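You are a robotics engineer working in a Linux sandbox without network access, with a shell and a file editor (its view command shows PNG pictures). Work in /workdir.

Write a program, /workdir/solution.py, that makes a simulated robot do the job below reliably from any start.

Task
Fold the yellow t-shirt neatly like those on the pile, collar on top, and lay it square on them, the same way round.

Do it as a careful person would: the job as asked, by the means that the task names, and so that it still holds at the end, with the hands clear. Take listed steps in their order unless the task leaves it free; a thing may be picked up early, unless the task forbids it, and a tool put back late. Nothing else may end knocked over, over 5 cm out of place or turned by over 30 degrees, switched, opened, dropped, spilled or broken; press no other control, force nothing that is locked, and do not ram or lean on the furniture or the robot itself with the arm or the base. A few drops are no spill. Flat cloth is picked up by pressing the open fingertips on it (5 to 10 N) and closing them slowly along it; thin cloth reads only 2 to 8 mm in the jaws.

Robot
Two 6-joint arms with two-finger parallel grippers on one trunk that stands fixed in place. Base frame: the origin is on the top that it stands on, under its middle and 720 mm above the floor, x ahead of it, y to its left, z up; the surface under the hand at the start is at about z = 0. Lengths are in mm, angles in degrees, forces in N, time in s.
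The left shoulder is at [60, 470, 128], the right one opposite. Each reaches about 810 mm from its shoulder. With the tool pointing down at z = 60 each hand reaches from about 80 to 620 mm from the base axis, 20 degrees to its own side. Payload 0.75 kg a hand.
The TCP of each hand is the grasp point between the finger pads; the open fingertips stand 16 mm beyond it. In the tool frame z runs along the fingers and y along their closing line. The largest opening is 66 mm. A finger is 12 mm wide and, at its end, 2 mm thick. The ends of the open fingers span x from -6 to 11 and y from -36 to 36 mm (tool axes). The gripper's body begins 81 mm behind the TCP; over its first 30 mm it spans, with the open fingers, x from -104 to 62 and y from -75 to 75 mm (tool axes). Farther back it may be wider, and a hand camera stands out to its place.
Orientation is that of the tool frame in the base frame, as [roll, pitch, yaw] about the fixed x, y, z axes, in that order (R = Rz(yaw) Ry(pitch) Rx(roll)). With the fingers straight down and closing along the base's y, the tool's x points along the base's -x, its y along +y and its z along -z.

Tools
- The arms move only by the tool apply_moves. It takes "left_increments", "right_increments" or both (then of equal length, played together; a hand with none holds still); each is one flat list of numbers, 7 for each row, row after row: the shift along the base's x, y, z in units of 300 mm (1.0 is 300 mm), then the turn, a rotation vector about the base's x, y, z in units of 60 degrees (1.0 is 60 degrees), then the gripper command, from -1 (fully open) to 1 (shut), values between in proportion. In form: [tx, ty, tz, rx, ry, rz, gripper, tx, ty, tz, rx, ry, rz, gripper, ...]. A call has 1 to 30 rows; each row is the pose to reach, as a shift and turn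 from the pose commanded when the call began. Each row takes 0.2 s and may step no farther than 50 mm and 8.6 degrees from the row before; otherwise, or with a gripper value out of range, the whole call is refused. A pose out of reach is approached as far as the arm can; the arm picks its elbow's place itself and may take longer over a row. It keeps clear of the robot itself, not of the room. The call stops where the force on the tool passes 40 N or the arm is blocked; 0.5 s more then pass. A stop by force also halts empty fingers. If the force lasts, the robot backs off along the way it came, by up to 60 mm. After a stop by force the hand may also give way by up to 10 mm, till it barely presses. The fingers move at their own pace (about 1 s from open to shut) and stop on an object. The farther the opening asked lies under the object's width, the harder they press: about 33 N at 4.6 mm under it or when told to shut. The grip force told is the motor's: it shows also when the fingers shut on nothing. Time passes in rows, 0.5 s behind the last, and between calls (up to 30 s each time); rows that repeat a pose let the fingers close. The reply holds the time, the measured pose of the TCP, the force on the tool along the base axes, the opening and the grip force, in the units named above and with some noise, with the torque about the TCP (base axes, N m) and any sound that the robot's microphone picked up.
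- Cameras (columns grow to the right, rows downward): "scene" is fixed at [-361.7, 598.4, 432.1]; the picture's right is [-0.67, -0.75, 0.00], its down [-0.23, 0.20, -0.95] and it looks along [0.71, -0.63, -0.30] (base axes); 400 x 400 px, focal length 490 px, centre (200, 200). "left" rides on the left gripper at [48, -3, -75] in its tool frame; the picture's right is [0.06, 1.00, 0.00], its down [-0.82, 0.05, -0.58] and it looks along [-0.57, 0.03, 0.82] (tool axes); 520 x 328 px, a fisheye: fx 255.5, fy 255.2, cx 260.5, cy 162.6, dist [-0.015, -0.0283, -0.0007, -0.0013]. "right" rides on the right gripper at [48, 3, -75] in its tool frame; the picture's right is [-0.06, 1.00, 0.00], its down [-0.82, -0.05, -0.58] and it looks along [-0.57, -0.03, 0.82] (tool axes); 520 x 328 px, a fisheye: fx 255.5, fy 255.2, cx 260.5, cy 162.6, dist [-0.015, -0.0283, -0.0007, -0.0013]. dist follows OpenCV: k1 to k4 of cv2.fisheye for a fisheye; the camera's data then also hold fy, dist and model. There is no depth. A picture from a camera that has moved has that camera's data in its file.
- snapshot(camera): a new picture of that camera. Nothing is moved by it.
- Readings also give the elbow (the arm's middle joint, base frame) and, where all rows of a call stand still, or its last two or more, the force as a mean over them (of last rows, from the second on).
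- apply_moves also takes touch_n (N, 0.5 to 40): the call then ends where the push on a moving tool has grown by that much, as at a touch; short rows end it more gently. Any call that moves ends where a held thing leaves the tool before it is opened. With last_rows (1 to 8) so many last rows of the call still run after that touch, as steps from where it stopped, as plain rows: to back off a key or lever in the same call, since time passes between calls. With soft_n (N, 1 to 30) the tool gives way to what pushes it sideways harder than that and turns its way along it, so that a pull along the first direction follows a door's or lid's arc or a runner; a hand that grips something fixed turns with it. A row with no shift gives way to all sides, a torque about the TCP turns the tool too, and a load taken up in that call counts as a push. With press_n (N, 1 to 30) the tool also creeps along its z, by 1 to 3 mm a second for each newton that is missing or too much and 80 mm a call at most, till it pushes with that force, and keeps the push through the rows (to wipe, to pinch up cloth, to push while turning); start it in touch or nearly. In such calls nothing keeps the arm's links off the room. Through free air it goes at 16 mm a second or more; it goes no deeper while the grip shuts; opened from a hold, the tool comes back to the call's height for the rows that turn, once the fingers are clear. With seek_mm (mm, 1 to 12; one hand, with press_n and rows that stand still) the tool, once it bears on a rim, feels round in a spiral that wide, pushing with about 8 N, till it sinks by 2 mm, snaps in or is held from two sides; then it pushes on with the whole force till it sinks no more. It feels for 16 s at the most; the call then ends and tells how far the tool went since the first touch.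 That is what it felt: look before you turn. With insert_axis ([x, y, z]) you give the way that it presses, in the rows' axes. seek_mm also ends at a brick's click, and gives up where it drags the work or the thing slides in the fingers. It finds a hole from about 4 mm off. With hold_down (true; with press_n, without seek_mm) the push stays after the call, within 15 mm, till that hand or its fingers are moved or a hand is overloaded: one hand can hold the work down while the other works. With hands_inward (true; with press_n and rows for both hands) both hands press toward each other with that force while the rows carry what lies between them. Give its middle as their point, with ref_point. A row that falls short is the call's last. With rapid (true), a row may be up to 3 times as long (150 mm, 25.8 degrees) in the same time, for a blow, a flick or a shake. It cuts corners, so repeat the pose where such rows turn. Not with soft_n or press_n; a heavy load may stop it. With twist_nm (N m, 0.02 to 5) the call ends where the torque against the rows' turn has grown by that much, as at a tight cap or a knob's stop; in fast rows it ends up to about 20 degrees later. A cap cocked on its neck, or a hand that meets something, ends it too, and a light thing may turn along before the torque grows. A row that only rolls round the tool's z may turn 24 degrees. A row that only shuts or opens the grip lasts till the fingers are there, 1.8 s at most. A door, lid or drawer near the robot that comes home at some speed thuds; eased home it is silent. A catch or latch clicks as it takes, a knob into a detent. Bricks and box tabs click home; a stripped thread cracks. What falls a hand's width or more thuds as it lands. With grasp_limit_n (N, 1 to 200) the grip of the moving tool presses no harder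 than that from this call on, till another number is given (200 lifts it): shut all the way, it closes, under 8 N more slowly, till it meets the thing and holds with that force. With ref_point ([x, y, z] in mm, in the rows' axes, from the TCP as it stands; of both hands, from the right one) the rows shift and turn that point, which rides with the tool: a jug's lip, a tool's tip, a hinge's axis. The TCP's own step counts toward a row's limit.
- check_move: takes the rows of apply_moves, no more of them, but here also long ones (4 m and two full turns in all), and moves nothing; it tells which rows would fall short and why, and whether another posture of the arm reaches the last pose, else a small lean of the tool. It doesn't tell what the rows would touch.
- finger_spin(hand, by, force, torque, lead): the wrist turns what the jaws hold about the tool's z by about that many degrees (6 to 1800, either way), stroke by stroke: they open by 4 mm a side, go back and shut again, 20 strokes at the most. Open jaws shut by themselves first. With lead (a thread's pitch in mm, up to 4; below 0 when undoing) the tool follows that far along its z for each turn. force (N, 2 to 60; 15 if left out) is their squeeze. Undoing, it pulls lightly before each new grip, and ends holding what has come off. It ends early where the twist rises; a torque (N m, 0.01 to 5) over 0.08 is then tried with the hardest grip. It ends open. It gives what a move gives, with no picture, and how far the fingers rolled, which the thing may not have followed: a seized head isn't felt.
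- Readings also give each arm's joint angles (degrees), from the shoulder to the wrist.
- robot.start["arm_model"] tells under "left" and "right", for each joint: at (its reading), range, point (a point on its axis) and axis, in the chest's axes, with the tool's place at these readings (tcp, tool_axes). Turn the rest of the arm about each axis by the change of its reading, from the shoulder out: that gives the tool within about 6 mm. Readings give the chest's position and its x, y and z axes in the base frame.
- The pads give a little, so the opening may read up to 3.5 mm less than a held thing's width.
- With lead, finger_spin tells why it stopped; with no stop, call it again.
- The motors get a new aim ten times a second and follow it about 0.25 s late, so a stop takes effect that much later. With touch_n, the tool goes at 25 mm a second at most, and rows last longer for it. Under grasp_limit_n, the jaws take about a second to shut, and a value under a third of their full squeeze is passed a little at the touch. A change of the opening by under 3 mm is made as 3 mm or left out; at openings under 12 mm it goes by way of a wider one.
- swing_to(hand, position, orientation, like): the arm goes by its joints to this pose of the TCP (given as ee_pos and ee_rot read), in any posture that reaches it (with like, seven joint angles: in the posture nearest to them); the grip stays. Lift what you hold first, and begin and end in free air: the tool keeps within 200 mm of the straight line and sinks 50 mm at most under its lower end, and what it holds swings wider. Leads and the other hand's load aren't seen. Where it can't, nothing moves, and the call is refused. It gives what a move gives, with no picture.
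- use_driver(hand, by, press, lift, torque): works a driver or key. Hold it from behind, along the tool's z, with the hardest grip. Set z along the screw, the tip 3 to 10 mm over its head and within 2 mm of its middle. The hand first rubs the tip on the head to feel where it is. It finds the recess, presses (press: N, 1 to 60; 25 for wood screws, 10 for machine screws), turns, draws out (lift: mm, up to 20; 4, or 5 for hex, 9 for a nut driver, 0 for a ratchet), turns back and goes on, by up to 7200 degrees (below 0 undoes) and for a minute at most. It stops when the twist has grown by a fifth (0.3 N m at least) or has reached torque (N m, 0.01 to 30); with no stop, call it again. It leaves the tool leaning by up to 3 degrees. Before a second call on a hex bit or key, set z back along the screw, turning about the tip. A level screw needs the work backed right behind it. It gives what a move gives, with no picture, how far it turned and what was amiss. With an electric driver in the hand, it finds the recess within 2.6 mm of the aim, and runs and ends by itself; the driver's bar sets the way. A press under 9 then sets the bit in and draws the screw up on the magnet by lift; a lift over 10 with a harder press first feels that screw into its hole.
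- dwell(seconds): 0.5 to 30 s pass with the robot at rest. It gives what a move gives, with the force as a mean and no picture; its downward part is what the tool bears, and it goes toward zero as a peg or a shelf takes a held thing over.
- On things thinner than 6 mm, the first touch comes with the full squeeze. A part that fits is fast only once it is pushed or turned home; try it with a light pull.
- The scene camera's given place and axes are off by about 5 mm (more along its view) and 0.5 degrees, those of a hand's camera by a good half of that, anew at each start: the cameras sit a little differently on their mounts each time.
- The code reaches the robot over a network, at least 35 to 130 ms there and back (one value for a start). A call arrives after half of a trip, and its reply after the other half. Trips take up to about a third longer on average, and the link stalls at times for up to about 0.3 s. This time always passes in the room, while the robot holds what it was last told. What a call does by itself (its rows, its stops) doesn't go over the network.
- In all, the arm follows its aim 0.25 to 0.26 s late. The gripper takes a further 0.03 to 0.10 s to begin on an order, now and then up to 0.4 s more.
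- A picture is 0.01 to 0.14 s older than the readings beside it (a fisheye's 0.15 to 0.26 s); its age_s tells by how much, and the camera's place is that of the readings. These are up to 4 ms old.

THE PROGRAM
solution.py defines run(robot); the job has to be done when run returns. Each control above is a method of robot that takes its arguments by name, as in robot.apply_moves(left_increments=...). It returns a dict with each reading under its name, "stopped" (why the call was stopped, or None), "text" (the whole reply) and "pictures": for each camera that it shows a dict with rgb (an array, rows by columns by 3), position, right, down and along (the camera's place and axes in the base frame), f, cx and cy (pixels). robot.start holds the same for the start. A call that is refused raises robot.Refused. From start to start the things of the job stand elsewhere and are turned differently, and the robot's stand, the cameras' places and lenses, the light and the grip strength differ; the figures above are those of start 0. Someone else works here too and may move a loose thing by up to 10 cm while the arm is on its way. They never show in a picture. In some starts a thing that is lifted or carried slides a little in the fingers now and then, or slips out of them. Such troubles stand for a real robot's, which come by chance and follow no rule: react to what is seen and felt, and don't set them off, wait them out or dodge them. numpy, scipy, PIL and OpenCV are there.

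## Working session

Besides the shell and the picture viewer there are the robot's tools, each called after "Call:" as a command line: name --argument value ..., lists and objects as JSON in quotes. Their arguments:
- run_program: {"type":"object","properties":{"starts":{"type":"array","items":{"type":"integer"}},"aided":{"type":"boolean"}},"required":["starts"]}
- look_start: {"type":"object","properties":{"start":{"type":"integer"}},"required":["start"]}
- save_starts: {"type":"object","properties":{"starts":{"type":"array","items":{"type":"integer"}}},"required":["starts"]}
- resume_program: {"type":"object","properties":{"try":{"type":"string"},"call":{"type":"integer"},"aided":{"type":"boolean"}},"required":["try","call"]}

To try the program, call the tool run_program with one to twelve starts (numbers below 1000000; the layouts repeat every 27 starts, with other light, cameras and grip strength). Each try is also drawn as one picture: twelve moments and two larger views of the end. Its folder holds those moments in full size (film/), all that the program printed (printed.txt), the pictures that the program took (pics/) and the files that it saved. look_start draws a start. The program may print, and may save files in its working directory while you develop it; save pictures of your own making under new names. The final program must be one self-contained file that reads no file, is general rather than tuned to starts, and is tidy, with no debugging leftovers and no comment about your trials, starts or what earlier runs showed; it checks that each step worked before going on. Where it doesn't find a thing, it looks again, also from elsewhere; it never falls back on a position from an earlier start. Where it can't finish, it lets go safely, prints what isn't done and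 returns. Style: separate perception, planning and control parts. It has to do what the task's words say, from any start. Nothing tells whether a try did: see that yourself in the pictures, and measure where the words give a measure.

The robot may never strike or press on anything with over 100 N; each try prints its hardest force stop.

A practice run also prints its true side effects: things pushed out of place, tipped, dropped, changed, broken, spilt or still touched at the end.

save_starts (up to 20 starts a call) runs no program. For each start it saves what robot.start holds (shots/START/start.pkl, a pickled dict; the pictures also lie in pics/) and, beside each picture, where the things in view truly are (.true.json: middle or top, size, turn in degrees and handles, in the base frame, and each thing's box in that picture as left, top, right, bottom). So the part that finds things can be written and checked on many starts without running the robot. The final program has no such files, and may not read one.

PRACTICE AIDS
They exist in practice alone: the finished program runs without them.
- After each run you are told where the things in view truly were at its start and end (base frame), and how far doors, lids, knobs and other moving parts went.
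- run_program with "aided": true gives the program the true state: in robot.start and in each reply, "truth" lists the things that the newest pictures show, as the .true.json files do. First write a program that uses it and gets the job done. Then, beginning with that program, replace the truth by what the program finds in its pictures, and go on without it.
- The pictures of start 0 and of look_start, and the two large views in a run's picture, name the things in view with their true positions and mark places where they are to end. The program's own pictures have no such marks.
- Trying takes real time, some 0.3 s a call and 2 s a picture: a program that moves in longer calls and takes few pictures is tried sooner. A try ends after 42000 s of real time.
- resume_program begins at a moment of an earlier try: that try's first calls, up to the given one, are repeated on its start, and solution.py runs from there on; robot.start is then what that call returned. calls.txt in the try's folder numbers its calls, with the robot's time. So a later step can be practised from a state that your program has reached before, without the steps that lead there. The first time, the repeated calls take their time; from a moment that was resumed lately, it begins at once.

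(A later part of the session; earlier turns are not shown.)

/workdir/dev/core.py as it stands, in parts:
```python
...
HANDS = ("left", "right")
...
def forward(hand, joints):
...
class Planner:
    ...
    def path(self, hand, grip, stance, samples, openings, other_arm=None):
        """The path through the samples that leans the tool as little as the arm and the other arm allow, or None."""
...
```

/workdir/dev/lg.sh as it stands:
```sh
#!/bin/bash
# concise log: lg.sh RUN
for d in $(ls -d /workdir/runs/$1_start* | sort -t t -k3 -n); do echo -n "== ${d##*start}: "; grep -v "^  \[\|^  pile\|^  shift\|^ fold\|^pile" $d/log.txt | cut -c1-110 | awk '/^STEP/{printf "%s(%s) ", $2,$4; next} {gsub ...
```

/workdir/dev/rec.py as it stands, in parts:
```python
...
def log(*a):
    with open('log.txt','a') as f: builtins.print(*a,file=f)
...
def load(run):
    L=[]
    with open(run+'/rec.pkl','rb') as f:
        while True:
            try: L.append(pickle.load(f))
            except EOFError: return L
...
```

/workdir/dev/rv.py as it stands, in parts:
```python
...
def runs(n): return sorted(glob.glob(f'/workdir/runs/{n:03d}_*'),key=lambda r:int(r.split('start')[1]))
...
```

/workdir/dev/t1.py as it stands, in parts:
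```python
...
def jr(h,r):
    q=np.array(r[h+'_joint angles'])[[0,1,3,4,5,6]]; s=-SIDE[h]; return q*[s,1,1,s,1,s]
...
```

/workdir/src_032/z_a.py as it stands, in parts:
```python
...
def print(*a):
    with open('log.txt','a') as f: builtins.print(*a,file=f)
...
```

Call:
run_program --starts '[68,59,75,76,71,64,73,79,55,61,56,69]' --aided true

```text
start 68: the program ran to its end; ended at 730 s after 487 calls; force stops 0; side effects: none; picture: runs/032_start68/film.png
truly, at the start (base frame, mm): yellow t-shirt middle [41.0, 182.0, 22.0], its own corners (two of the hem, then the upper outer ends) [[-14.0, 182.0, 3.0], [48.0, 186.0, 2.0], [46.0, 112.0, 1.0], [49.0, 305.0, 2.0]], the middle of its top edge [98.0, 195.0, 2.0], 22% lying open
truly, at the end (base frame, mm): yellow t-shirt middle [389.0, 44.0, 6.0], its own corners (two of the hem, then the upper outer ends) [[243.0, -153.0, 11.0], [184.0, 154.0, 5.0], [499.0, 292.0, 1.0], [433.0, -165.0, 1.0]], the middle of its top edge [356.0, 78.0, 2.0], 66% lying open
truly, parts that move: spice box left lid wing turns from 90 (shut) to 0 (open) degrees: 0 at the start, 0 to 0 on the way, 0 at the end; spice box left back ear turns from 90 (shut) to 0 (open) degrees: 0 at the start, 0 to 0 on the way, 0 at the end; spice box left side turns from 90 (shut) to 0 (open) degrees: -0 at the start, -0 to -0 on the way, -0 at the end

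start 59: the program ran to its end; ended at 736 s after 516 calls; force stops 0; side effects: none; picture: runs/032_start59/film.png
truly, at the start (base frame, mm): yellow t-shirt middle [55.0, 201.0, 22.0], its own corners (two of the hem, then the upper outer ends) [[0.0, 188.0, 3.0], [60.0, 205.0, 2.0], [75.0, 133.0, 1.0], [34.0, 322.0, 2.0]], the middle of its top edge [107.0, 226.0, 2.0], 22% lying open
truly, at the end (base frame, mm): yellow t-shirt middle [325.0, 40.0, 7.0], its own corners (two of the hem, then the upper outer ends) [[490.0, -125.0, 23.0], [315.0, -166.0, 13.0], [121.0, 48.0, 1.0], [263.0, 115.0, 27.0]], the middle of its top edge [282.0, 239.0, 2.0], 68% lying open

start 75: the program ran to its end; ended at 723 s after 553 calls; force stops 0; side effects: none; picture: runs/032_start75/film.png
truly, at the start (base frame, mm): yellow t-shirt middle [47.0, 195.0, 22.0], its own corners (two of the hem, then the upper outer ends) [[-3.0, 171.0, 3.0], [51.0, 201.0, 2.0], [81.0, 133.0, 1.0], [1.0, 309.0, 2.0]], the middle of its top edge [92.0, 231.0, 2.0], 22% lying open; folded t-shirt middle [53.0, -247.0, 31.0], turned -97.0 degrees
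truly, at the end (base frame, mm): yellow t-shirt middle [345.0, 66.0, 5.0], its own corners (two of the hem, then the upper outer ends) [[542.0, -66.0, 22.0], [314.0, -144.0, 14.0], [121.0, 76.0, 1.0], [513.0, 261.0, 5.0]], the middle of its top edge [276.0, 250.0, 3.0], 92% lying open
truly, parts that move: spice box lid flap turns from 90 (shut) to 0 (open) degrees: 0 at the start, 0 to 0 on the way, 0 at the end; spice box lid turns from 90 (shut) to 0 (open) degrees: 0 at the start, 0 to 0 on the way, 0 at the end; spice box back wall turns from 90 (shut) to 0 (open) degrees: -0 at the start, -0 to -0 on the way, -0 at the end

start 76: the program ran to its end; ended at 923 s after 688 calls; force stops 0; side effects: none; picture: runs/032_start76/film.png
truly, at the start (base frame, mm): yellow t-shirt middle [108.0, 158.0, 22.0], its own corners (two of the hem, then the upper outer ends) [[61.0, 128.0, 3.0], [111.0, 164.0, 2.0], [149.0, 101.0, 1.0], [49.0, 266.0, 1.0]], the middle of its top edge [149.0, 199.0, 2.0], 22% lying open; folded t-shirt middle [70.0, -258.0, 31.0], turned -99.0 degrees; folded t-shirt middle [67.0, -271.0, 10.0], turned -101.0 degrees
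truly, at the end (base frame, mm): yellow t-shirt middle [408.0, 209.0, 16.0], its own corners (two of the hem, then the upper outer ends) [[350.0, 118.0, 11.0], [219.0, 105.0, 2.0], [443.0, 229.0, 7.0], [458.0, 186.0, 16.0]], the middle of its top edge [581.0, 334.0, 7.0], 33% lying open; folded t-shirt middle [75.0, -255.0, 31.0], turned -105.0 degrees; folded t-shirt middle [71.0, -264.0, 10.0], turned -107.0 degrees
truly, parts that move: spice box lid flap turns from 90 (shut) to 0 (open) degrees: 0 at the start, 0 to 0 on the way, 0 at the end; spice box lid turns from 90 (shut) to 0 (open) degrees: 0 at the start, 0 to 0 on the way, 0 at the end; spice box left lid wing turns from 90 (shut) to 0 (open) degrees: 0 at the start, 0 to 0 on the way, 0 at the end; spice box back wall turns from 90 (shut) to 0 (open) degrees: -0 at the start, -0 to -0 on the way, -0 at the end

start 71: the program ran to its end; ended at 735 s after 582 calls; force stops 0; side effects: none; picture: runs/032_start71/film.png
truly, at the start (base frame, mm): yellow t-shirt middle [133.0, 101.0, 22.0], its own corners (two of the hem, then the upper outer ends) [[80.0, 84.0, 3.0], [138.0, 106.0, 2.0], [158.0, 35.0, 1.0], [105.0, 221.0, 2.0]], the middle of its top edge [184.0, 129.0, 2.0], 22% lying open; folded t-shirt middle [59.0, -225.0, 31.0], turned -95.0 degrees; folded t-shirt middle [57.0, -238.0, 10.0], turned -97.0 degrees
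truly, at the end (base frame, mm): yellow t-shirt middle [381.0, 87.0, 5.0], its own corners (two of the hem, then the upper outer ends) [[574.0, -42.0, 24.0], [346.0, -153.0, 19.0], [124.0, 81.0, 8.0], [477.0, 227.0, 1.0]], the middle of its top edge [300.0, 269.0, 2.0], 89% lying open

start 64: the program ran to its end; ended at 736 s after 618 calls; force stops 0; side effects: none; picture: runs/032_start64/film.png
truly, at the start (base frame, mm): yellow t-shirt middle [192.0, 25.0, 22.0], its own corners (two of the hem, then the upper outer ends) [[137.0, 24.0, 3.0], [199.0, 29.0, 2.0], [198.0, -45.0, 1.0], [199.0, 148.0, 2.0]], the middle of its top edge [249.0, 38.0, 2.0], 22% lying open; folded t-shirt middle [78.0, -207.0, 31.0], turned -73.0 degrees; folded t-shirt middle [80.0, -211.0, 10.0], turned -75.0 degrees
truly, at the end (base frame, mm): yellow t-shirt middle [79.0, -216.0, 59.0], its own corners (two of the hem, then the upper outer ends) [[121.0, -135.0, 43.0], [163.0, -251.0, 58.0], [95.0, -275.0, 67.0], [133.0, -173.0, 62.0]], the middle of its top edge [163.0, -178.0, 43.0], 25% lying open; folded t-shirt middle [78.0, -208.0, 31.0], turned -75.0 degrees; folded t-shirt middle [81.0, -210.0, 10.0], turned -77.0 degrees

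start 73: the program ran to its end; ended at 674 s after 556 calls; force stops 0; side effects: none; picture: runs/032_start73/film.png
truly, at the start (base frame, mm): yellow t-shirt middle [229.0, 130.0, 22.0], its own corners (two of the hem, then the upper outer ends) [[175.0, 112.0, 3.0], [233.0, 135.0, 2.0], [254.0, 64.0, 1.0], [198.0, 249.0, 1.0]], the middle of its top edge [278.0, 159.0, 2.0], 22% lying open; folded t-shirt middle [84.0, -214.0, 31.0], turned -87.0 degrees; folded t-shirt middle [85.0, -222.0, 10.0], turned -90.0 degrees
truly, at the end (base frame, mm): yellow t-shirt middle [407.0, 59.0, 14.0], its own corners (two of the hem, then the upper outer ends) [[499.0, -18.0, 4.0], [372.0, -23.0, 6.0], [370.0, 26.0, 14.0], [364.0, 37.0, 25.0]], the middle of its top edge [461.0, -48.0, 2.0], 27% lying open; folded t-shirt middle [84.0, -214.0, 31.0], turned -87.0 degrees; folded t-shirt middle [85.0, -222.0, 10.0], turned -90.0 degrees

start 79: the program ran to its end; ended at 1178 s after 637 calls; force stops 0; side effects: none; picture: runs/032_start79/film.png
truly, at the start (base frame, mm): yellow t-shirt middle [143.0, 204.0, 22.0], its own corners (two of the hem, then the upper outer ends) [[92.0, 183.0, 3.0], [148.0, 209.0, 2.0], [174.0, 140.0, 1.0], [104.0, 321.0, 2.0]], the middle of its top edge [191.0, 237.0, 2.0], 22% lying open; folded t-shirt middle [79.0, -225.0, 31.0], turned -87.0 degrees; folded t-shirt middle [79.0, -232.0, 10.0], turned -90.0 degrees
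truly, at the end (base frame, mm): yellow t-shirt middle [-21.0, -239.0, 40.0], its own corners (two of the hem, then the upper outer ends) [[32.0, -190.0, 58.0], [52.0, -287.0, 52.0], [0.0, -292.0, 66.0], [-57.0, -147.0, 1.0]], the middle of its top edge [72.0, -206.0, 43.0], 22% lying open; folded t-shirt middle [106.0, -247.0, 31.0], turned -93.0 degrees; folded t-shirt middle [104.0, -258.0, 10.0], turned -95.0 degrees; spice box left lid wing middle [114.0, -260.0, -238.0], turned to 0.0 degrees (shut 90.0, open 0.0); spice box left back ear middle [104.0, -365.0, -238.0], turned to 0.0 degrees (shut 90.0, open 0.0); spice box lid middle [205.0, -263.0, -238.0], turned to 0.0 degrees (shut 90.0, open 0.0); spice box lid flap middle [205.0, -167.0, -238.0], turned to 0.0 degrees (shut 90.0, open 0.0); spice box back wall middle [205.0, -365.0, -238.0], turned to -0.0 degrees (shut 90.0, open 0.0)
truly, parts that move: spice box lid flap turns from 90 (shut) to 0 (open) degrees: 0 at the start, 0 to 0 on the way, 0 at the end; spice box lid turns from 90 (shut) to 0 (open) degrees: 0 at the start, 0 to 0 on the way, 0 at the end; spice box left lid wing turns from 90 (shut) to 0 (open) degrees: 0 at the start, 0 to 0 on the way, 0 at the end; spice box back wall turns from 90 (shut) to 0 (open) degrees: -0 at the start, -0 to -0 on the way, -0 at the end; spice box left back ear turns from 90 (shut) to 0 (open) degrees: 0 at the start, 0 to 0 on the way, 0 at the end; spice box left side turns from 90 (shut) to 0 (open) degrees: -0 at the start, -0 to -0 on the way, -0 at the end

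start 55: the program ran to its end; ended at 783 s after 603 calls; force stops 0; side effects: none; picture: runs/032_start55/film.png
truly, at the start (base frame, mm): yellow t-shirt middle [163.0, 173.0, 22.0], its own corners (two of the hem, then the upper outer ends) [[120.0, 137.0, 3.0], [166.0, 179.0, 2.0], [211.0, 121.0, 1.0], [92.0, 273.0, 2.0]], the middle of its top edge [199.0, 218.0, 2.0], 22% lying open; folded t-shirt middle [124.0, -203.0, 31.0], turned -59.0 degrees; folded t-shirt middle [127.0, -214.0, 10.0], turned -62.0 degrees
truly, at the end (base frame, mm): yellow t-shirt middle [358.0, 73.0, 7.0], its own corners (two of the hem, then the upper outer ends) [[529.0, -87.0, 2.0], [374.0, -150.0, 17.0], [196.0, 111.0, 7.0], [294.0, 190.0, 20.0]], the middle of its top edge [278.0, 256.0, 3.0], 68% lying open
truly, parts that move: spice box left lid wing turns from 90 (shut) to 0 (open) degrees: 0 at the start, 0 to 0 on the way, 0 at the end

start 61: the program ran to its end; ended at 617 s after 514 calls; force stops 0; side effects: none; picture: runs/032_start61/film.png
truly, at the start (base frame, mm): yellow t-shirt middle [223.0, 11.0, 22.0], its own corners (two of the hem, then the upper outer ends) [[172.0, -11.0, 3.0], [228.0, 16.0, 2.0], [254.0, -53.0, 1.0], [183.0, 127.0, 2.0]], the middle of its top edge [270.0, 44.0, 2.0], 22% lying open; folded t-shirt middle [96.0, -243.0, 31.0], turned -93.0 degrees; folded t-shirt middle [94.0, -254.0, 10.0], turned -96.0 degrees
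truly, at the end (base frame, mm): yellow t-shirt middle [91.0, -251.0, 57.0], its own corners (two of the hem, then the upper outer ends) [[164.0, -195.0, 46.0], [146.0, -293.0, 48.0], [142.0, -308.0, 52.0], [111.0, -262.0, 46.0]], the middle of its top edge [209.0, -233.0, 43.0], 29% lying open; folded t-shirt middle [96.0, -243.0, 31.0], turned -93.0 degrees; folded t-shirt middle [94.0, -254.0, 10.0], turned -96.0 degrees

start 56: the program ran to its end; ended at 748 s after 575 calls; force stops 0; side effects: none; picture: runs/032_start56/film.png
truly, at the start (base frame, mm): yellow t-shirt middle [189.0, 171.0, 22.0], its own corners (two of the hem, then the upper outer ends) [[139.0, 146.0, 3.0], [193.0, 177.0, 2.0], [224.0, 110.0, 1.0], [141.0, 284.0, 1.0]], the middle of its top edge [234.0, 207.0, 2.0], 22% lying open; folded t-shirt middle [171.0, -217.0, 31.0], turned -104.0 degrees; folded t-shirt middle [167.0, -226.0, 10.0], turned -106.0 degrees
truly, at the end (base frame, mm): yellow t-shirt middle [483.0, 251.0, 21.0], its own corners (two of the hem, then the upper outer ends) [[500.0, 214.0, 6.0], [387.0, 191.0, 2.0], [331.0, 193.0, 1.0], [485.0, 254.0, 22.0]], the middle of its top edge [486.0, 191.0, 2.0], 29% lying open; folded t-shirt middle [171.0, -217.0, 31.0], turned -104.0 degrees; folded t-shirt middle [167.0, -226.0, 10.0], turned -107.0 degrees
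truly, parts that move: spice box left lid wing turns from 90 (shut) to 0 (open) degrees: 0 at the start, 0 to 0 on the way, 0 at the end; spice box left back ear turns from 90 (shut) to 0 (open) degrees: 0 at the start, 0 to 0 on the way, 0 at the end

start 69: the program ran to its end; ended at 842 s after 628 calls; force stops 0; side effects: none; picture: runs/032_start69/film.png
truly, at the start (base frame, mm): yellow t-shirt middle [131.0, 149.0, 22.0], its own corners (two of the hem, then the upper outer ends) [[76.0, 139.0, 3.0], [137.0, 153.0, 2.0], [148.0, 80.0, 1.0], [117.0, 271.0, 2.0]], the middle of its top edge [184.0, 171.0, 2.0], 22% lying open; folded t-shirt middle [180.0, -246.0, 31.0], turned -101.0 degrees; folded t-shirt middle [177.0, -257.0, 10.0], turned -104.0 degrees
truly, at the end (base frame, mm): yellow t-shirt middle [173.0, -254.0, 56.0], its own corners (two of the hem, then the upper outer ends) [[259.0, -216.0, 44.0], [242.0, -325.0, 46.0], [180.0, -330.0, 71.0], [199.0, -284.0, 48.0]], the middle of its top edge [248.0, -262.0, 58.0], 26% lying open; folded t-shirt middle [181.0, -248.0, 31.0], turned -104.0 degrees; folded t-shirt middle [178.0, -258.0, 10.0], turned -106.0 degrees; spice box lid middle [205.0, -313.0, -238.0], turned to 0.0 degrees (shut 90.0, open 0.0); spice box lid flap middle [205.0, -217.0, -238.0], turned to 0.0 degrees (shut 90.0, open 0.0); spice box back wall middle [205.0, -415.0, -238.0], turned to -0.0 degrees (shut 90.0, open 0.0); spice box right lid wing middle [296.0, -310.0, -238.0], turned to 0.0 degrees (shut 90.0, open 0.0); spice box left lid wing middle [114.0, -310.0, -238.0], turned to 0.0 degrees (shut 90.0, open 0.0); spice box right back ear middle [306.0, -415.0, -238.0],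 turned to 0.0 degrees (shut 90.0, open 0.0); spice box left back ear middle [104.0, -415.0, -238.0], turned to 0.0 degrees (shut 90.0, open 0.0); spice box middle [205.0, -522.0, -238.0], turned 0.0 degrees; spice box right side middle [307.0, -522.0, -238.0], turned to -0.0 degrees (shut 90.0, open 0.0); spice box left side middle [103.0, -522.0, -238.0], turned to -0.0 degrees (shut 90.0, open 0.0)
truly, parts that move: spice box lid flap turns from 90 (shut) to 0 (open) degrees: 0 at the start, 0 to 0 on the way, 0 at the end; spice box right lid wing turns from 90 (shut) to 0 (open) degrees: 0 at the start, 0 to 0 on the way, 0 at the end; spice box lid turns from 90 (shut) to 0 (open) degrees: 0 at the start, 0 to 0 on the way, 0 at the end; spice box left lid wing turns from 90 (shut) to 0 (open) degrees: 0 at the start, 0 to 0 on the way, 0 at the end; spice box right back ear turns from 90 (shut) to 0 (open) degrees: 0 at the start, 0 to 0 on the way, 0 at the end; spice box back wall turns from 90 (shut) to 0 (open) degrees: -0 at the start, -0 to -0 on the way, -0 at the end; spice box left back ear turns from 90 (shut) to 0 (open) degrees: 0 at the start, 0 to 0 on the way, 0 at the end; spice box right side turns from 90 (shut) to 0 (open) degrees: -0 at the start, -0 to -0 on the way, -0 at the end
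```

```bash
cd /workdir; sh dev/lg.sh 032 | cut -c1-1300
```

```text
== 55: drag(54) lay_by_ends(87) lay_by_hem(121) lay_by_hem(154) fold_side(189) fold_side(219) fold_side(250) fold_side(274) fold_half(299) | strip [374.9 60.1 122.6 199.8 413.4]| |Setback: the hands cannot reach the shirt as it lies| drag(309) lay_by_ends(342) lay_by_ends(376) lay_by_ends(410) lay_by_hem(444) lay_by_ends(478) lay_by_hem(501) |Setback: a hand fell short of its path| lay_by_hem(534) fold_side(573) fold_side(603) |CUT| 
== 56: drag(54) lay_by_ends(76) lay_by_hem(99) fold_side(135) fold_side(165) fold_half(196) | strip [381.4 60.3 121.8 189.3 429.8]| | packet [395.2 43.4 296.1] 204x229 f0.89 g4/14 s3.0 None| |loft 52.0| |Starting again: the folded shirt is lumpy| drag(235) lay_by_ends(267) lay_by_ends(290) lay_by_ends(313) lay_by_hem(336) fold_side(371) fold_side(401) fold_half(431) | strip [375.6 48.7 121.6 178. 440. ]| | packet [395.8 28.8 296.7] 197x233 f0.88 g4/13 s4.8 None| |loft 46.0| lay_on_pile(471) |ON PILE [-1.1 3.5 3.3] 197x234 f0.86 g8/22 s4.8 the folded shirt is not square| |Starting again: the folded shirt is not square| drag(510) |Setback: the fingers caught too little cloth| drag(541) drag(575) |CUT| 
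== 59: drag(54) lay_by_ends(75) lay_by_hem(99) fold_side(134) fold_side(164) fold_half(195) | strip [346.4 39.1 111.4 180.5 424.1]| | packet [369.4 7.8 282.8] 194x231 f0.91 g1/8 s4.2 None| |loft 44.0| lay_on_pile(238) |ON PILE [-3.1 7.5 -3.9] 203x229 f0.88 g5/11 s5.7 None| |PLACE OK| |Starting again: forced| drag(291) lay_by_ends(314) lay_by_ends(338) lay_by_ends(361) drag(384) lay_by_ends(405) lay_by_ends(429) lay_by_hem(452) fold_side(486) fold_side(516) |CUT| 
== 61: drag(42) lay_by_ends(63) lay_by_hem(87) fold_side(122) fold_side(152) fold_half(183) | strip [384.5 71.6 113.6 179.1 436.1]| | packet [385.3 49.7 289.7] 192x228 f0.89 g5/9 s3.7 None| |loft 46.0| lay_on_pile(223) |ON PILE [-3.3 7.8 6.4] 193x223 f0.88 g3/10 s4.2 None| |PLACE OK| |Starting again: forced| drag(265) lay_by_ends(299) lay_by_hem(321) fold_side(360) fold_side(390) fold_half(421) | strip [371.5 66.7 122. 186.6 432. ]| | packet [378.3 61.5 304.6] 195x218 f0.91 g4/9 s4.7 None| |loft 40.0| lay_on_pile(462) |ON PILE [9.5 8.5 1.5] 196x228 f0.92 g3/9 s3.9 None| |PLACE OK| |DONE None| 
== 64: drag(54) lay_by_ends(87) lay_by_hem(121) fold_side(155) fold_side(185) fold_half(215) | strip [383.1 80.6 118.2 181.4 429.2]| | packet [423. 49.1 289.5] 200x236 f0.91 g1/12 s4.5 None| |loft 36.0| lay_on_pile(256) |ON PILE [-10.5 6.9 5.3] 196x239 f0.88 g5/20 s8.5 None| |PLACE OK| |Starting again: forced| drag(296) |Setback: the fingers caught too little cloth| drag(326) |Setback: the fingers caught too little cloth| drag(356) lay_by_ends(390) lay_by_hem(424) fold_side(463) fold_side(493) fold_half(524) | strip [393.4 65.2 115.7 179.1 419.1]| | packet [407.8 41.1 289.7] 185x210 f0.89 g5/9 s8.4 None| |loft 50.0| lay_on_pile(565) |ON PILE [3.5 8.5 0.8] 186x220 f0.88 g3/7 s6.6 None| |PLACE OK| |DONE None| 
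== 68: drag(54) lay_by_ends(75) lay_by_hem(98) fold_side(132) fold_side(162) fold_half(193) | strip [277.3 -13.4 93.2 182.5 426.9]| | packet [279.4 -42.5 265.3] 213x230 f0.91 g5/11 s4.0 the folded shirt measures 213 by 230 mm| |Starting again: the folded shirt measures 213 by 230 mm| drag(233) lay_by_ends(254) lay_by_ends(278) lay_by_hem(314) drag(353) lay_by_ends(374) lay_by_ends(397) lay_by_ends(420) drag(443) lay_by_ends(464) lay_by_hem(487) |CUT| 
== 69: drag(54) lay_by_ends(87) lay_by_hem(109) lay_by_hem(143) lay_by_hem(178) |Setback: the shirt is no longer where it was seen| lay_by_hem(190) |Setback: the shirt is no longer where it was seen| lay_by_hem(202) drag(202) |Setback: the fingers caught too little cloth| drag(218) lay_by_ends(251) lay_by_ends(273) lay_by_hem(296) lay_by_ends(331) lay_by_hem(354) |Setback: the fingers caught too little cloth| lay_by_hem(382) |Setback: the fingers caught too little cloth| lay_by_hem(409) drag(409) lay_by_ends(442) lay_by_hem(464) fold_side(503) fold_side(533) fold_half(564) | strip [382.8 52. 120.3 199. 435.2]| | packet [429.8 35.4 283.7] 200x215 f0.88 g5/9 s3.0 None| |loft 38.0| lay_on_pile(603) 
== 71: drag(55) lay_by_ends(88) lay_by_hem(110) fold_side(144) fold_side(174) fold_half(205) | strip [363.9 71.3 118.1 184.7 438.2]| | packet [372.8 61.7 294. ] 194x231 f0.92 g3/8 s4.3 None| |loft 38.0| lay_on_pile(244) |ON PILE [0.7 4.3 3.5] 195x225 f0.91 g6/10 s5.2 None| |PLACE OK| |Starting again: forced| drag(284) |Setback: the fingers caught too little cloth| drag(315) drag(349) lay_by_ends(382) lay_by_hem(404) lay_by_ends(439) lay_by_ends(462) lay_by_hem(486) lay_by_ends(520) lay_by_hem(543) fold_side(582) |CUT| 
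== 73: drag(55) lay_by_ends(88) lay_by_hem(110) fold_side(145) fold_side(175) fold_half(206) | strip [381.2 61.9 117.5 186.7 443.1]| | packet [402.3 35.9 290. ] 202x223 f0.91 g5/6 s4.7 None| |loft 42.0| lay_on_pile(247) |ON PILE [4.9 1.3 5.4] 190x213 f0.89 g3/9 s9.1 None| |PLACE OK| |Starting again: forced| drag(287) lay_by_ends(309) lay_by_ends(332) lay_by_hem(355) lay_by_ends(394) lay_by_hem(417) fold_side(456) fold_side(486) fold_half(516) | strip [379.8 73.2 123.9 198.8 442.1]| | packet [404.9 50.6 289. ] 194x216 f0.92 g4/11 s4.2 None| |loft 38.0| lay_on_pile(556) |CUT| 
== 75: drag(54) lay_by_ends(75) lay_by_hem(98) fold_side(133) fold_side(163) fold_half(194) | strip [363.3 51.2 109. 185.7 440.6]| | packet [378. 37.7 282.8] 215x222 f0.89 g3/16 s3.5 the folded shirt measures 215 by 222 mm| |Starting again: the folded shirt measures 215 by 222 mm| drag(233) lay_by_ends(253) lay_by_hem(276) fold_side(315) fold_side(345) fold_half(376) | strip [349.8 46.9 114. 199.9 419.8]| | packet [367.9 15.4 289.3] 202x231 f0.90 g2/12 s4.0 None| |loft 46.0| lay_on_pile(415) |ON PILE [ 6.8 6.4 -1.6] 211x222 f0.88 g4/16 s4.0 the folded shirt measures 211 by 222 mm| |Starting again: the folded shirt measures 211 by 222 mm| drag(468) lay_by_ends(491) lay_by_hem(514) fold_side(553) |CUT| 
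== 76: drag(54) drag(75) lay_by_ends(108) lay_by_hem(130) lay_by_ends(165) lay_by_hem(188) fold_side(227) fold_side(257) fold_half(287) | strip [358.8 63.6 127.4 190.1 436.1]| | packet [378.3 57.6 298.7] 199x228 f0.90 g2/11 s4.2 None| |loft 36.0| lay_on_pile(326) |Setback: a hand fell short of its path| | packet [ -65. -248.2 340.8] 235x336 f0.62 g34/56 s0.2 the folded shirt measures 235 by 336 mm| |Starting again: the folded shirt measures 235 by 336 mm| drag(383) |Setback: the shirt is no longer where it was seen| drag(409) |Setback: a hand fell short of its path| drag(442) |Setback: a hand fell short of its path| drag(470) lay_by_ends(493) lay_by_hem(517) fold_side(556) fold_side(586) fold_half(616) | strip [369. 59.7 120.5 175.4 438.1]| | packet [395.1 45.5 294.3] 199x231 f0.87 g7/23 s4.4 the folded shirt is not square| |Starting again: the folded shirt is not square| drag(656) lay_by_ends(688) |CUT| 
== 79: drag(54) lay_by_ends(87) lay_by_hem(109) fold_side(144) fold_side(174) fold_half(205) | strip [376. 73.1 115.4 190.4 432.6]| | packet [390.3 59.8 289.1] 189x222 f0.91 g8/12 s3.8 None| |loft 34.0| lay_on_pile(246) |Setback: a hand fell short of its path| | packet [ -79.1 -237.9 281.6] 332x223 f0.71 g28/47 s0.0 the folded shirt measures 332 by 223 mm| |Starting again: the folded shirt measures 332 by 223 mm| drag(303) |Setback: the hands cannot reach the shirt as it lies| drag(325) |Setback: the fingers caught too little cloth| drag(354) |Setback: the shirt is no longer where it was seen| drag(380) |Setback: the shirt is no longer where it was seen| drag(406) |Setback: the shirt is no longer where it was seen| drag(432) |Setback: the hands cannot reach the shirt as it lies| drag(454) |Setback: the shirt is no longer where it was seen| drag(480) |Setback: the shirt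 is no longer where it was seen| drag(506) |Setback: the shirt is no longer where it was seen| drag(532) |Setback: the hands cannot reach the shirt as it lies| drag(554) |Setback: the shirt is no longer where it was seen| drag(580) |Setback: a hand fell short of its path| drag(607) |Setback: the shirt is no longer where it was seen| drag(633) |Setback: the shirt is no longer where it was seen| 
```

```bash
cd /workdir; cat /tmp/p1.py; cat dev/rv.py
```

```text
import sys,pickle; sys.path.insert(0,'/workdir/dev')
from rv import *
def upright(V,B,h,half=150,res=1.15,power=4):
    X,Y=np.meshgrid(np.arange(-half,half,res),np.arange(half,-half,-res)); P=at_height(B.place(np.stack([X,Y],-1)),h); acc=tot=0
    for v in V:
        rgb,o=v.sample(P,v.picture['rgb'],v.open); w=(v.weight(P)**power*(o>.99))[...,None]; acc=acc+rgb*w; tot=tot+w
    return np.ascontiguousarray((acc/(tot+1e-30)).astype(np.uint8)),lambda l:(int((l[0]+half)/res),int((half-l[1])/res))
if __name__=='__main__':
  ims=[]
  for n in map(int,sys.argv[1:]):
    for r in runs(n):
        K=looks(r); s=r.split('start')[1]
        for i,k in enumerate(K):
            if k['before']=='fold_half' and K[i-1]['before']!='fold_half':
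                B=Box.around(k['points'],k['shape'][0][1]+180); im,px=upright(views(k),B,18.); cv2.putText(im,f"{s}#{i} {B.width:.0f}x{B.length:.0f} z{k['truth']['top_z']:.0f}",(2,12),0,.42,(255,255,255))
                for e in k['plans']:
                    if e['tag']=='lay_on_pile':
                        for h,(tips,tools) in e['paths'].items():
                            g=e['grips'][h]; a=g[0]; y=tools[0][:2,1]; cv2.line(im,px(B.local(a-g[6]/2*y)),px(B.local(a+g[6]/2*y)),(255,0,0) if h=='left' else (0,0,255),1)
                ims.append(im)
                if i+1<len(K) and K[i+1]['before']=='lay_on_pile':
                    k=K[i+1]; p=Box(*k['pile']); im,px=upright(views(k),p,k['top']+16.); cv2.rectangle(im,px([-94,-114]),px([94,114]),(255,255,255)); cv2.putText(im,f"P z{k['truth']['top_z']:.0f}",(2,12),0,.42,(255,255,255)); ims.append(im)
                else: ims.append(im*0)
  save(tile(ims,6),'a')
"""viewer for recorded runs"""
import sys,glob; sys.path.insert(0,'/workdir/dev')
from core import *
import rec
from cam import tile,save
from t1 import jr
def looks(run):
    """list of (look record, views, tag of the step before, tag of the step after, plan after)"""
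    L=rec.load(run); out=[]; snaps=[]; read=None; tag='start'
    for e in L:
        if e['kind']=='call':
            if e['name']=='snapshot':
                c=e['args']['camera']
                if c!='scene': snaps.append((c,e['reply']['pictures'][c],read))
            else: read=e['reply']
        elif e['kind']=='look':
            out.append(dict(e,snaps=snaps[-e['nviews']:],before=tag,plans=[]))
        elif e['kind']=='plan':
            tag=e['tag']
            if out: out[-1]['plans'].append(e)
    return out
def views(k):
    if 'V' not in k:
        arms={h:Arm(h) for h in HANDS}
        for h in HANDS: arms[h].errors=k['errors'][h]
        k['V']=[View(arms[c],p,jr(c,r)) for c,p,r in k['snaps']]
        for v,p in zip(k['V'],k['play']): v.play=p
    return k['V']
class Top:
    def __init__(s,V,h=3,x=(80,680),y=(-250,430),res=2.,power=2):
        s.x,s.y,s.res=x,y,res
        X,Y=np.meshgrid(np.arange(x[1],x[0],-res),np.arange(y[1],y[0],-res),indexing='ij'); P=at_height(np.stack([X,Y],-1),h); acc=0;tot=0
        for v in V:
            rgb,o=v.sample(P,v.picture['rgb'],v.open); w=(v.weight(P)**power*(o>.99))[...,None]; acc=acc+rgb*w; tot=tot+w
        s.im=np.ascontiguousarray((acc/(tot+1e-30)).astype(np.uint8))
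    def px(s,p): return (int(round((s.y[1]-p[1])/s.res)),int(round((s.x[1]-p[0])/s.res)))
    def truth(s,T):
        for p,t in zip(T['own_corners']+[T['neck']],'0123n'):
            cv2.circle(s.im,s.px(p),2,(255,0,255)); cv2.putText(s.im,t,s.px(np.array(p[:2])-[0,6]),0,.4,(0,0,255))
    def text(s,t): cv2.putText(s.im,t,(3,12),0,.4,(255,255,255))
    def plan(s,e):
        for h,(tips,tools) in e['paths'].items():
            a=tips[0,:2]; y=tools[0][:2,1]; cv2.line(s.im,s.px(a-23*y),s.px(a+23*y),(255,0,0) if h=='left' else (0,0,255),1)
    def poly(s,P,col=(255,255,255),closed=True): cv2.polylines(s.im,[np.array([s.px(p) for p in P])],closed,col)
def scenes(run,lo=0,hi=999):
    return [(e['n'],e['tag'],e['reply']['pictures']['scene']['rgb']) for e in rec.load(run) if e['kind']=='call' and e['name']=='snapshot' and e['args']['camera']=='scene' and lo<=e['n']<=hi]
def runs(n): return sorted(glob.glob(f'/workdir/runs/{n:03d}_*'),key=lambda r:int(r.split('start')[1]))
def sheet(n,sel,cols,name='a',starts=None,**kw):
    ims=[]
    for r in runs(n):
        if starts and int(r.split('start')[1]) not in starts: continue
        for i,k in enumerate(looks(r)):
            if sel(i,k):
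                t=Top(views(k),k['height'],**kw)
                if k['truth']: t.truth(k['truth'])
                t.text(f"{r.split('start')[1]}#{i} {k['before']}")
                for e in k['plans']: t.plan(e)
                ims.append(t.im)
    save(tile(ims,cols),name); return len(ims)
def hovers(run):
    """(plan, hand, view, truth, look) of the close looks"""
    L=rec.load(run); out=[]; plan=None; left=[]; K=iter(looks(run))
    for e in L:
        if e['kind']=='look': k=next(K)
        elif e['kind']=='plan': plan=e; left=list(e['paths'])
        elif e['kind']=='call':
            if e['name']!='snapshot':
                read=e['reply']
                if any(v[-1]>.99 for n,v in e['args'].items() if 'increments' in n): left=[]
            elif e['args']['camera'] in left:
                h=e['args']['camera']; a=Arm(h); a.errors=k['errors'][h]; left.remove(h)
                out.append((plan,h,View(a,e['reply']['pictures'][h],jr(h,read)),k['truth'],k))
    return out
def story(n,starts,first,cols,name='a',**kw):
    """one row a try: the looks from the step `first` on, leaving out those after which nothing moved"""
    ims=[]
    for r in runs(n):
        s=int(r.split('start')[1])
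        if s not in starts: continue
        K=looks(r); i0=[i for i,k in enumerate(K) if k['before']==first][-1]; row=[]
        for i in range(i0,len(K)):
            k=K[i]
            if i+1<len(K) and k['truth'] and np.abs(np.subtract(k['truth']['own_corners'],K[i+1]['truth']['own_corners'])).max()<3: continue
            t=Top(views(k),k['height'],**kw)
            if k['truth']: t.truth(k['truth'])
            t.text(f"{s}#{i} {k['before']}")
            for e in k['plans']: t.plan(e)
            row.append(t.im)
        ims+=(row+[row[0]*0]*cols)[:cols]
    save(tile(ims,cols),name)
def zoom(n,items,cols,name='a',half=160,res=.9,power=3):
    """items: (start, tag): the first look after the last step with that tag, centred on the shirt"""
    ims=[]
    for s,tag in items:
        K=[k for k in looks(f'/workdir/runs/{n:03d}_start{s}') if k['before']==tag]
        if not K: continue
        k=K[-1]; c=k['points'].mean(0)
        t=Top(views(k),k['height'],x=(c[0]-half,c[0]+half),y=(c[1]-half,c[1]+half),res=res,power=power)
        t.im=t.im[:int(2*half/res),:int(2*half/res)].copy()
        if k['truth']: t.truth(k['truth'])
        t.text(f'{s} {tag}'); ims.append(t.im)
    save(tile(ims,cols),name)
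```

```bash
cd /workdir; python3 /tmp/p1.py 32; for s in 76 79; do grep -A8 "STEP lay_on_pile" runs/032_start$s/log.txt | cut -c1-250; done
```

```text
STEP lay_on_pile call 326 real 5149
  shift [-1.8  1.7]
  shift [-0.2  0.4]
  [330] t=416.8 real 28 l [465.   62.2  22.6] F[ 0.8 -0.5  7.2] w59.5 r [340.1 -26.7  26.4] F[0.1 0.2 3.2] w59.8 
  [331] t=418.7 real 71 l [449.9  54.8  25.1] F[ 2.6 -2.8 10.3] w9.3 r [355.6 -17.9  27.4] F[-3.3 -3.7  4.5] w7.8 
  [335] t=419.6 real 37 l [449.8  54.8  25.2] F[ 1.9 -2.6 10.8] w9.3 r [355.8 -17.8  27.5] F[-2.4 -2.   4.4] w7.8 
  [339] t=423.7 real 210 l [  -8.3 -174.1  225. ] F[ 1.8  8.1 -2.8] w7.8 r [  -6.7 -307.5  231.1] F[ 1.7  0.  -3.7] w7.4 
  [343] t=424.7 real 51 l [  -8.7 -175.5  223.5] F[-0.4 -1.8  1.1] w7.8 r [  -6.  -308.5  210.1] F[-0.4  3.   1.6] w7.4  left hand out of reach, approached as far as the arm can:row 1 (row 1: the arm would meet the robot's body; short by 18.0 mm and 
Setback: a hand fell short of its path
STEP lay_on_pile call 246 real 3534
  shift [0.1 1.7]
  shift [-2.1  3.5]
  [250] t=329.9 real 37 l [464.2  38.9  19.3] F[-0.7  0.5  8. ] w60.0 r [332.3  -4.6  25.8] F[-1.9 -3.1  7.8] w59.3 
  [251] t=331.6 real 101 l [449.7  27.9  21.5] F[-2.2 -0.4  8.5] w9.9 r [348.9   6.9  27.4] F[-3.2 -5.4  8.6] w8.4 
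  [255] t=332.8 real 48 l [449.5  28.   21.7] F[-3.2  2.1  8. ] w9.9 r [349.    7.   27.4] F[-2.6 -6.3  8.6] w8.0 
  [259] t=337.0 real 223 l [  -1.2 -172.7  210.3] F[ 1.3  9.5 -2.4] w9.1 r [  20.8 -292.1  219.3] F[-1.1  2.3  2.2] w7.2 
  [263] t=338.1 real 43 l [  -0.4 -174.8  196.3] F[-0.8 -0.5  2.3] w9.1 r [  22.2 -292.4  197. ] F[-1.3  1.1  0.9] w7.2  left hand out of reach, approached as far as the arm can:row 1 (row 1: the arm would meet the robot's body; short by 4.0 mm and 0
Setback: a hand fell short of its path
```

View /workdir/pics/a.png

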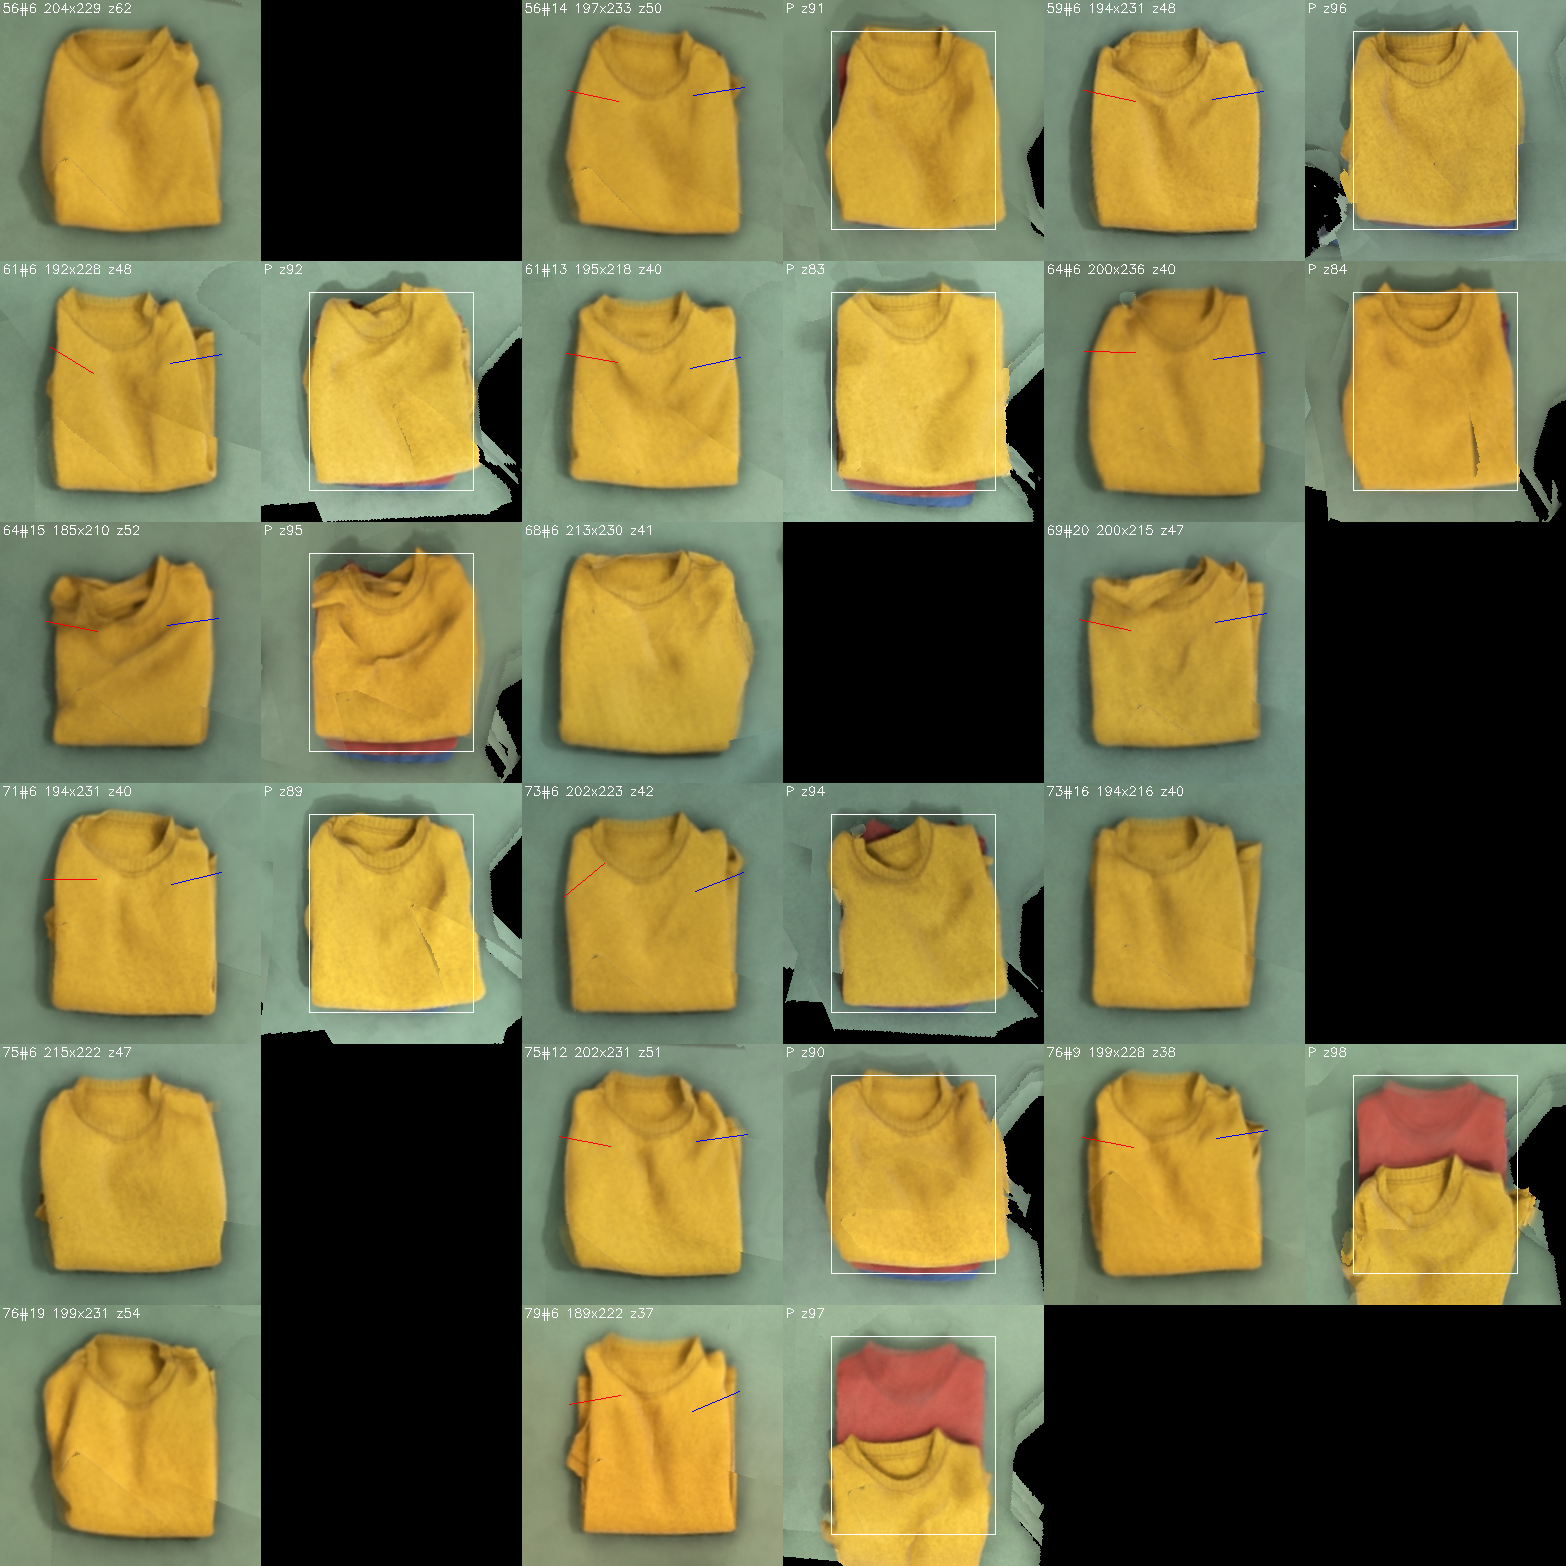

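```bash
cd /workdir; cat > /tmp/b1.py <<'EOF'
import sys,pickle,glob,re; sys.path.insert(0,'/workdir/dev')
from rv import *
np.set_printoptions(precision=0,suppress=True,linewidth=200)
for r in runs(32):
    if 'fell short' not in open(r+'/log.txt').read(): continue
    for e in rec.load(r):
        if e['kind']=='call' and e['name']=='apply_moves' and 'reach' in e['reply']['text']:
            R=e['reply']; print(r[-2:],e['n'],e['tag'],[f'{k}:{v}'[:420] for k,v in R.items() if 'reach' in k])
            for h in HANDS:
                L=forward(h,jr(h,R)); print('   ',h,'q',jr(h,R),'elbow',L.elbow,'wrist',L.wrist,'tip',L.tip,'x',(L.tool[:,0]*10).round(),'rows',len(e['args'].get(h+'_increments',[]))//7)
EOF
python3 /tmp/b1.py; grep -l "meet the robot" runs/*/log.txt | tr '\n' ' '
```

```text
55 515 lay_by_hem ['left hand out of reach, approached as far as the arm can:row 4 (row 4: the arm would meet the other arm; short by 18.0 mm and 1.0 degrees)']
    left q [-68.  52.  39.   7.  81. -48.] elbow [161. 218. 268.] wrist [273. -61. 266.] tip [309. -83.  54.] x [-9.  3. -2.] rows 26
    right q [  42.   49.   44.  -11.   58. -150.] elbow [ 256. -290.  278.] wrist [477. -88. 259.] tip [577. -44.  73.] x [8. 2. 5.] rows 26
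76 343 lay_on_pile ["left hand out of reach, approached as far as the arm can:row 1 (row 1: the arm would meet the robot's body; short by 18.0 mm and 2.0 degrees)"]
    left q [-100.   39.   40.   16.   64.  -85.] elbow [ 18. 238. 323.] wrist [-36. -52. 378.] tip [  -6. -185.  212.] x [-9.  2. -3.] rows 8
    right q [ 91. -33. 126.  19.  94.  89.] elbow [  61. -584.  412.] wrist [  58. -285.  398.] tip [ -11. -311.  195.] x [-9. -0.  3.] rows 8
76 416 drag ["left hand out of reach, approached as far as the arm can:row 4 (row 4: the arm would meet the robot's body; short by 19.0 mm and 2.0 degrees)"]
    left q [ -92.   44.   47.  -20.   84. -107.] elbow [ 51. 218. 301.] wrist [ 41. -82. 293.] tip [-35. -97.  92.] x [-9. -3.  4.] rows 17
    right q [ 16. -21. 100.   3.  89.  89.] elbow [  10. -484.  429.] wrist [ 293. -403.  487.] tip [ 333. -380.  276.] x [-3. 10.  0.] rows 0
76 418 drag ["left hand out of reach, approached as far as the arm can:row 2 (row 2: the arm would meet the robot's body; short by 34.0 mm and 4.0 degrees)"]
    left q [ -92.   44.   48.  -20.   84. -107.] elbow [ 51. 220. 303.] wrist [ 41. -80. 296.] tip [-34. -96.  94.] x [-9. -3.  4.] rows 3
    right q [ 16. -21. 100.   3.  89.  89.] elbow [  10. -484.  429.] wrist [ 293. -403.  487.] tip [ 333. -380.  276.] x [-3. 10.  0.] rows 3
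76 445 drag ["left hand out of reach, approached as far as the arm can:row 7 (row 7: the arm would meet the robot's body; short by 3.0 mm and 0.0 degrees)"]
    left q [-96.  58.  28.  33.  80. 111.] elbow [ 32. 186. 237.] wrist [   3. -112.  256.] tip [ 113. -171.   80.] x [ 7. -4.  6.] rows 10
    right q [ 15. -21. 100.   3.  88.  88.] elbow [  11. -483.  430.] wrist [ 296. -406.  484.] tip [ 336. -382.  273.] x [-3. 10.  1.] rows 10
79 263 lay_on_pile ["left hand out of reach, approached as far as the arm can:row 1 (row 1: the arm would meet the robot's body; short by 4.0 mm and 0.0 degrees)"]
    left q [-100.   39.   45.   16.   62. -114.] elbow [ 21. 238. 323.] wrist [-28. -56. 355.] tip [   2. -184.  184.] x [-10.  -2.  -0.] rows 8
    right q [136. -36. 133. -30.  89. 114.] elbow [ 150. -559.  406.] wrist [ -62. -350.  369.] tip [  29. -288.  183.] x [-8. -3. -5.] rows 8
79 582 drag ["left hand out of reach, approached as far as the arm can:row 14 (row 14: the arm would meet the robot's body; short by 6.0 mm and 0.0 degrees)"]
    left q [-96.  52.  37.  -5.  46.  14.] elbow [ 31. 199. 266.] wrist [ -2. -99. 272.] tip [ -33. -248.  118.] x [ 2.  7. -7.] rows 18
    right q [ 17. -20. 100.  -1.  91.  90.] elbow [  15. -484.  430.] wrist [ 297. -397.  484.] tip [ 333. -390.  272.] x [-3. 10. -0.] rows 18
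runs/017_start4/log.txt runs/017_start5/log.txt runs/020_start5/log.txt runs/024_start11/log.txt runs/032_start76/log.txt runs/032_start79/log.txt 
```

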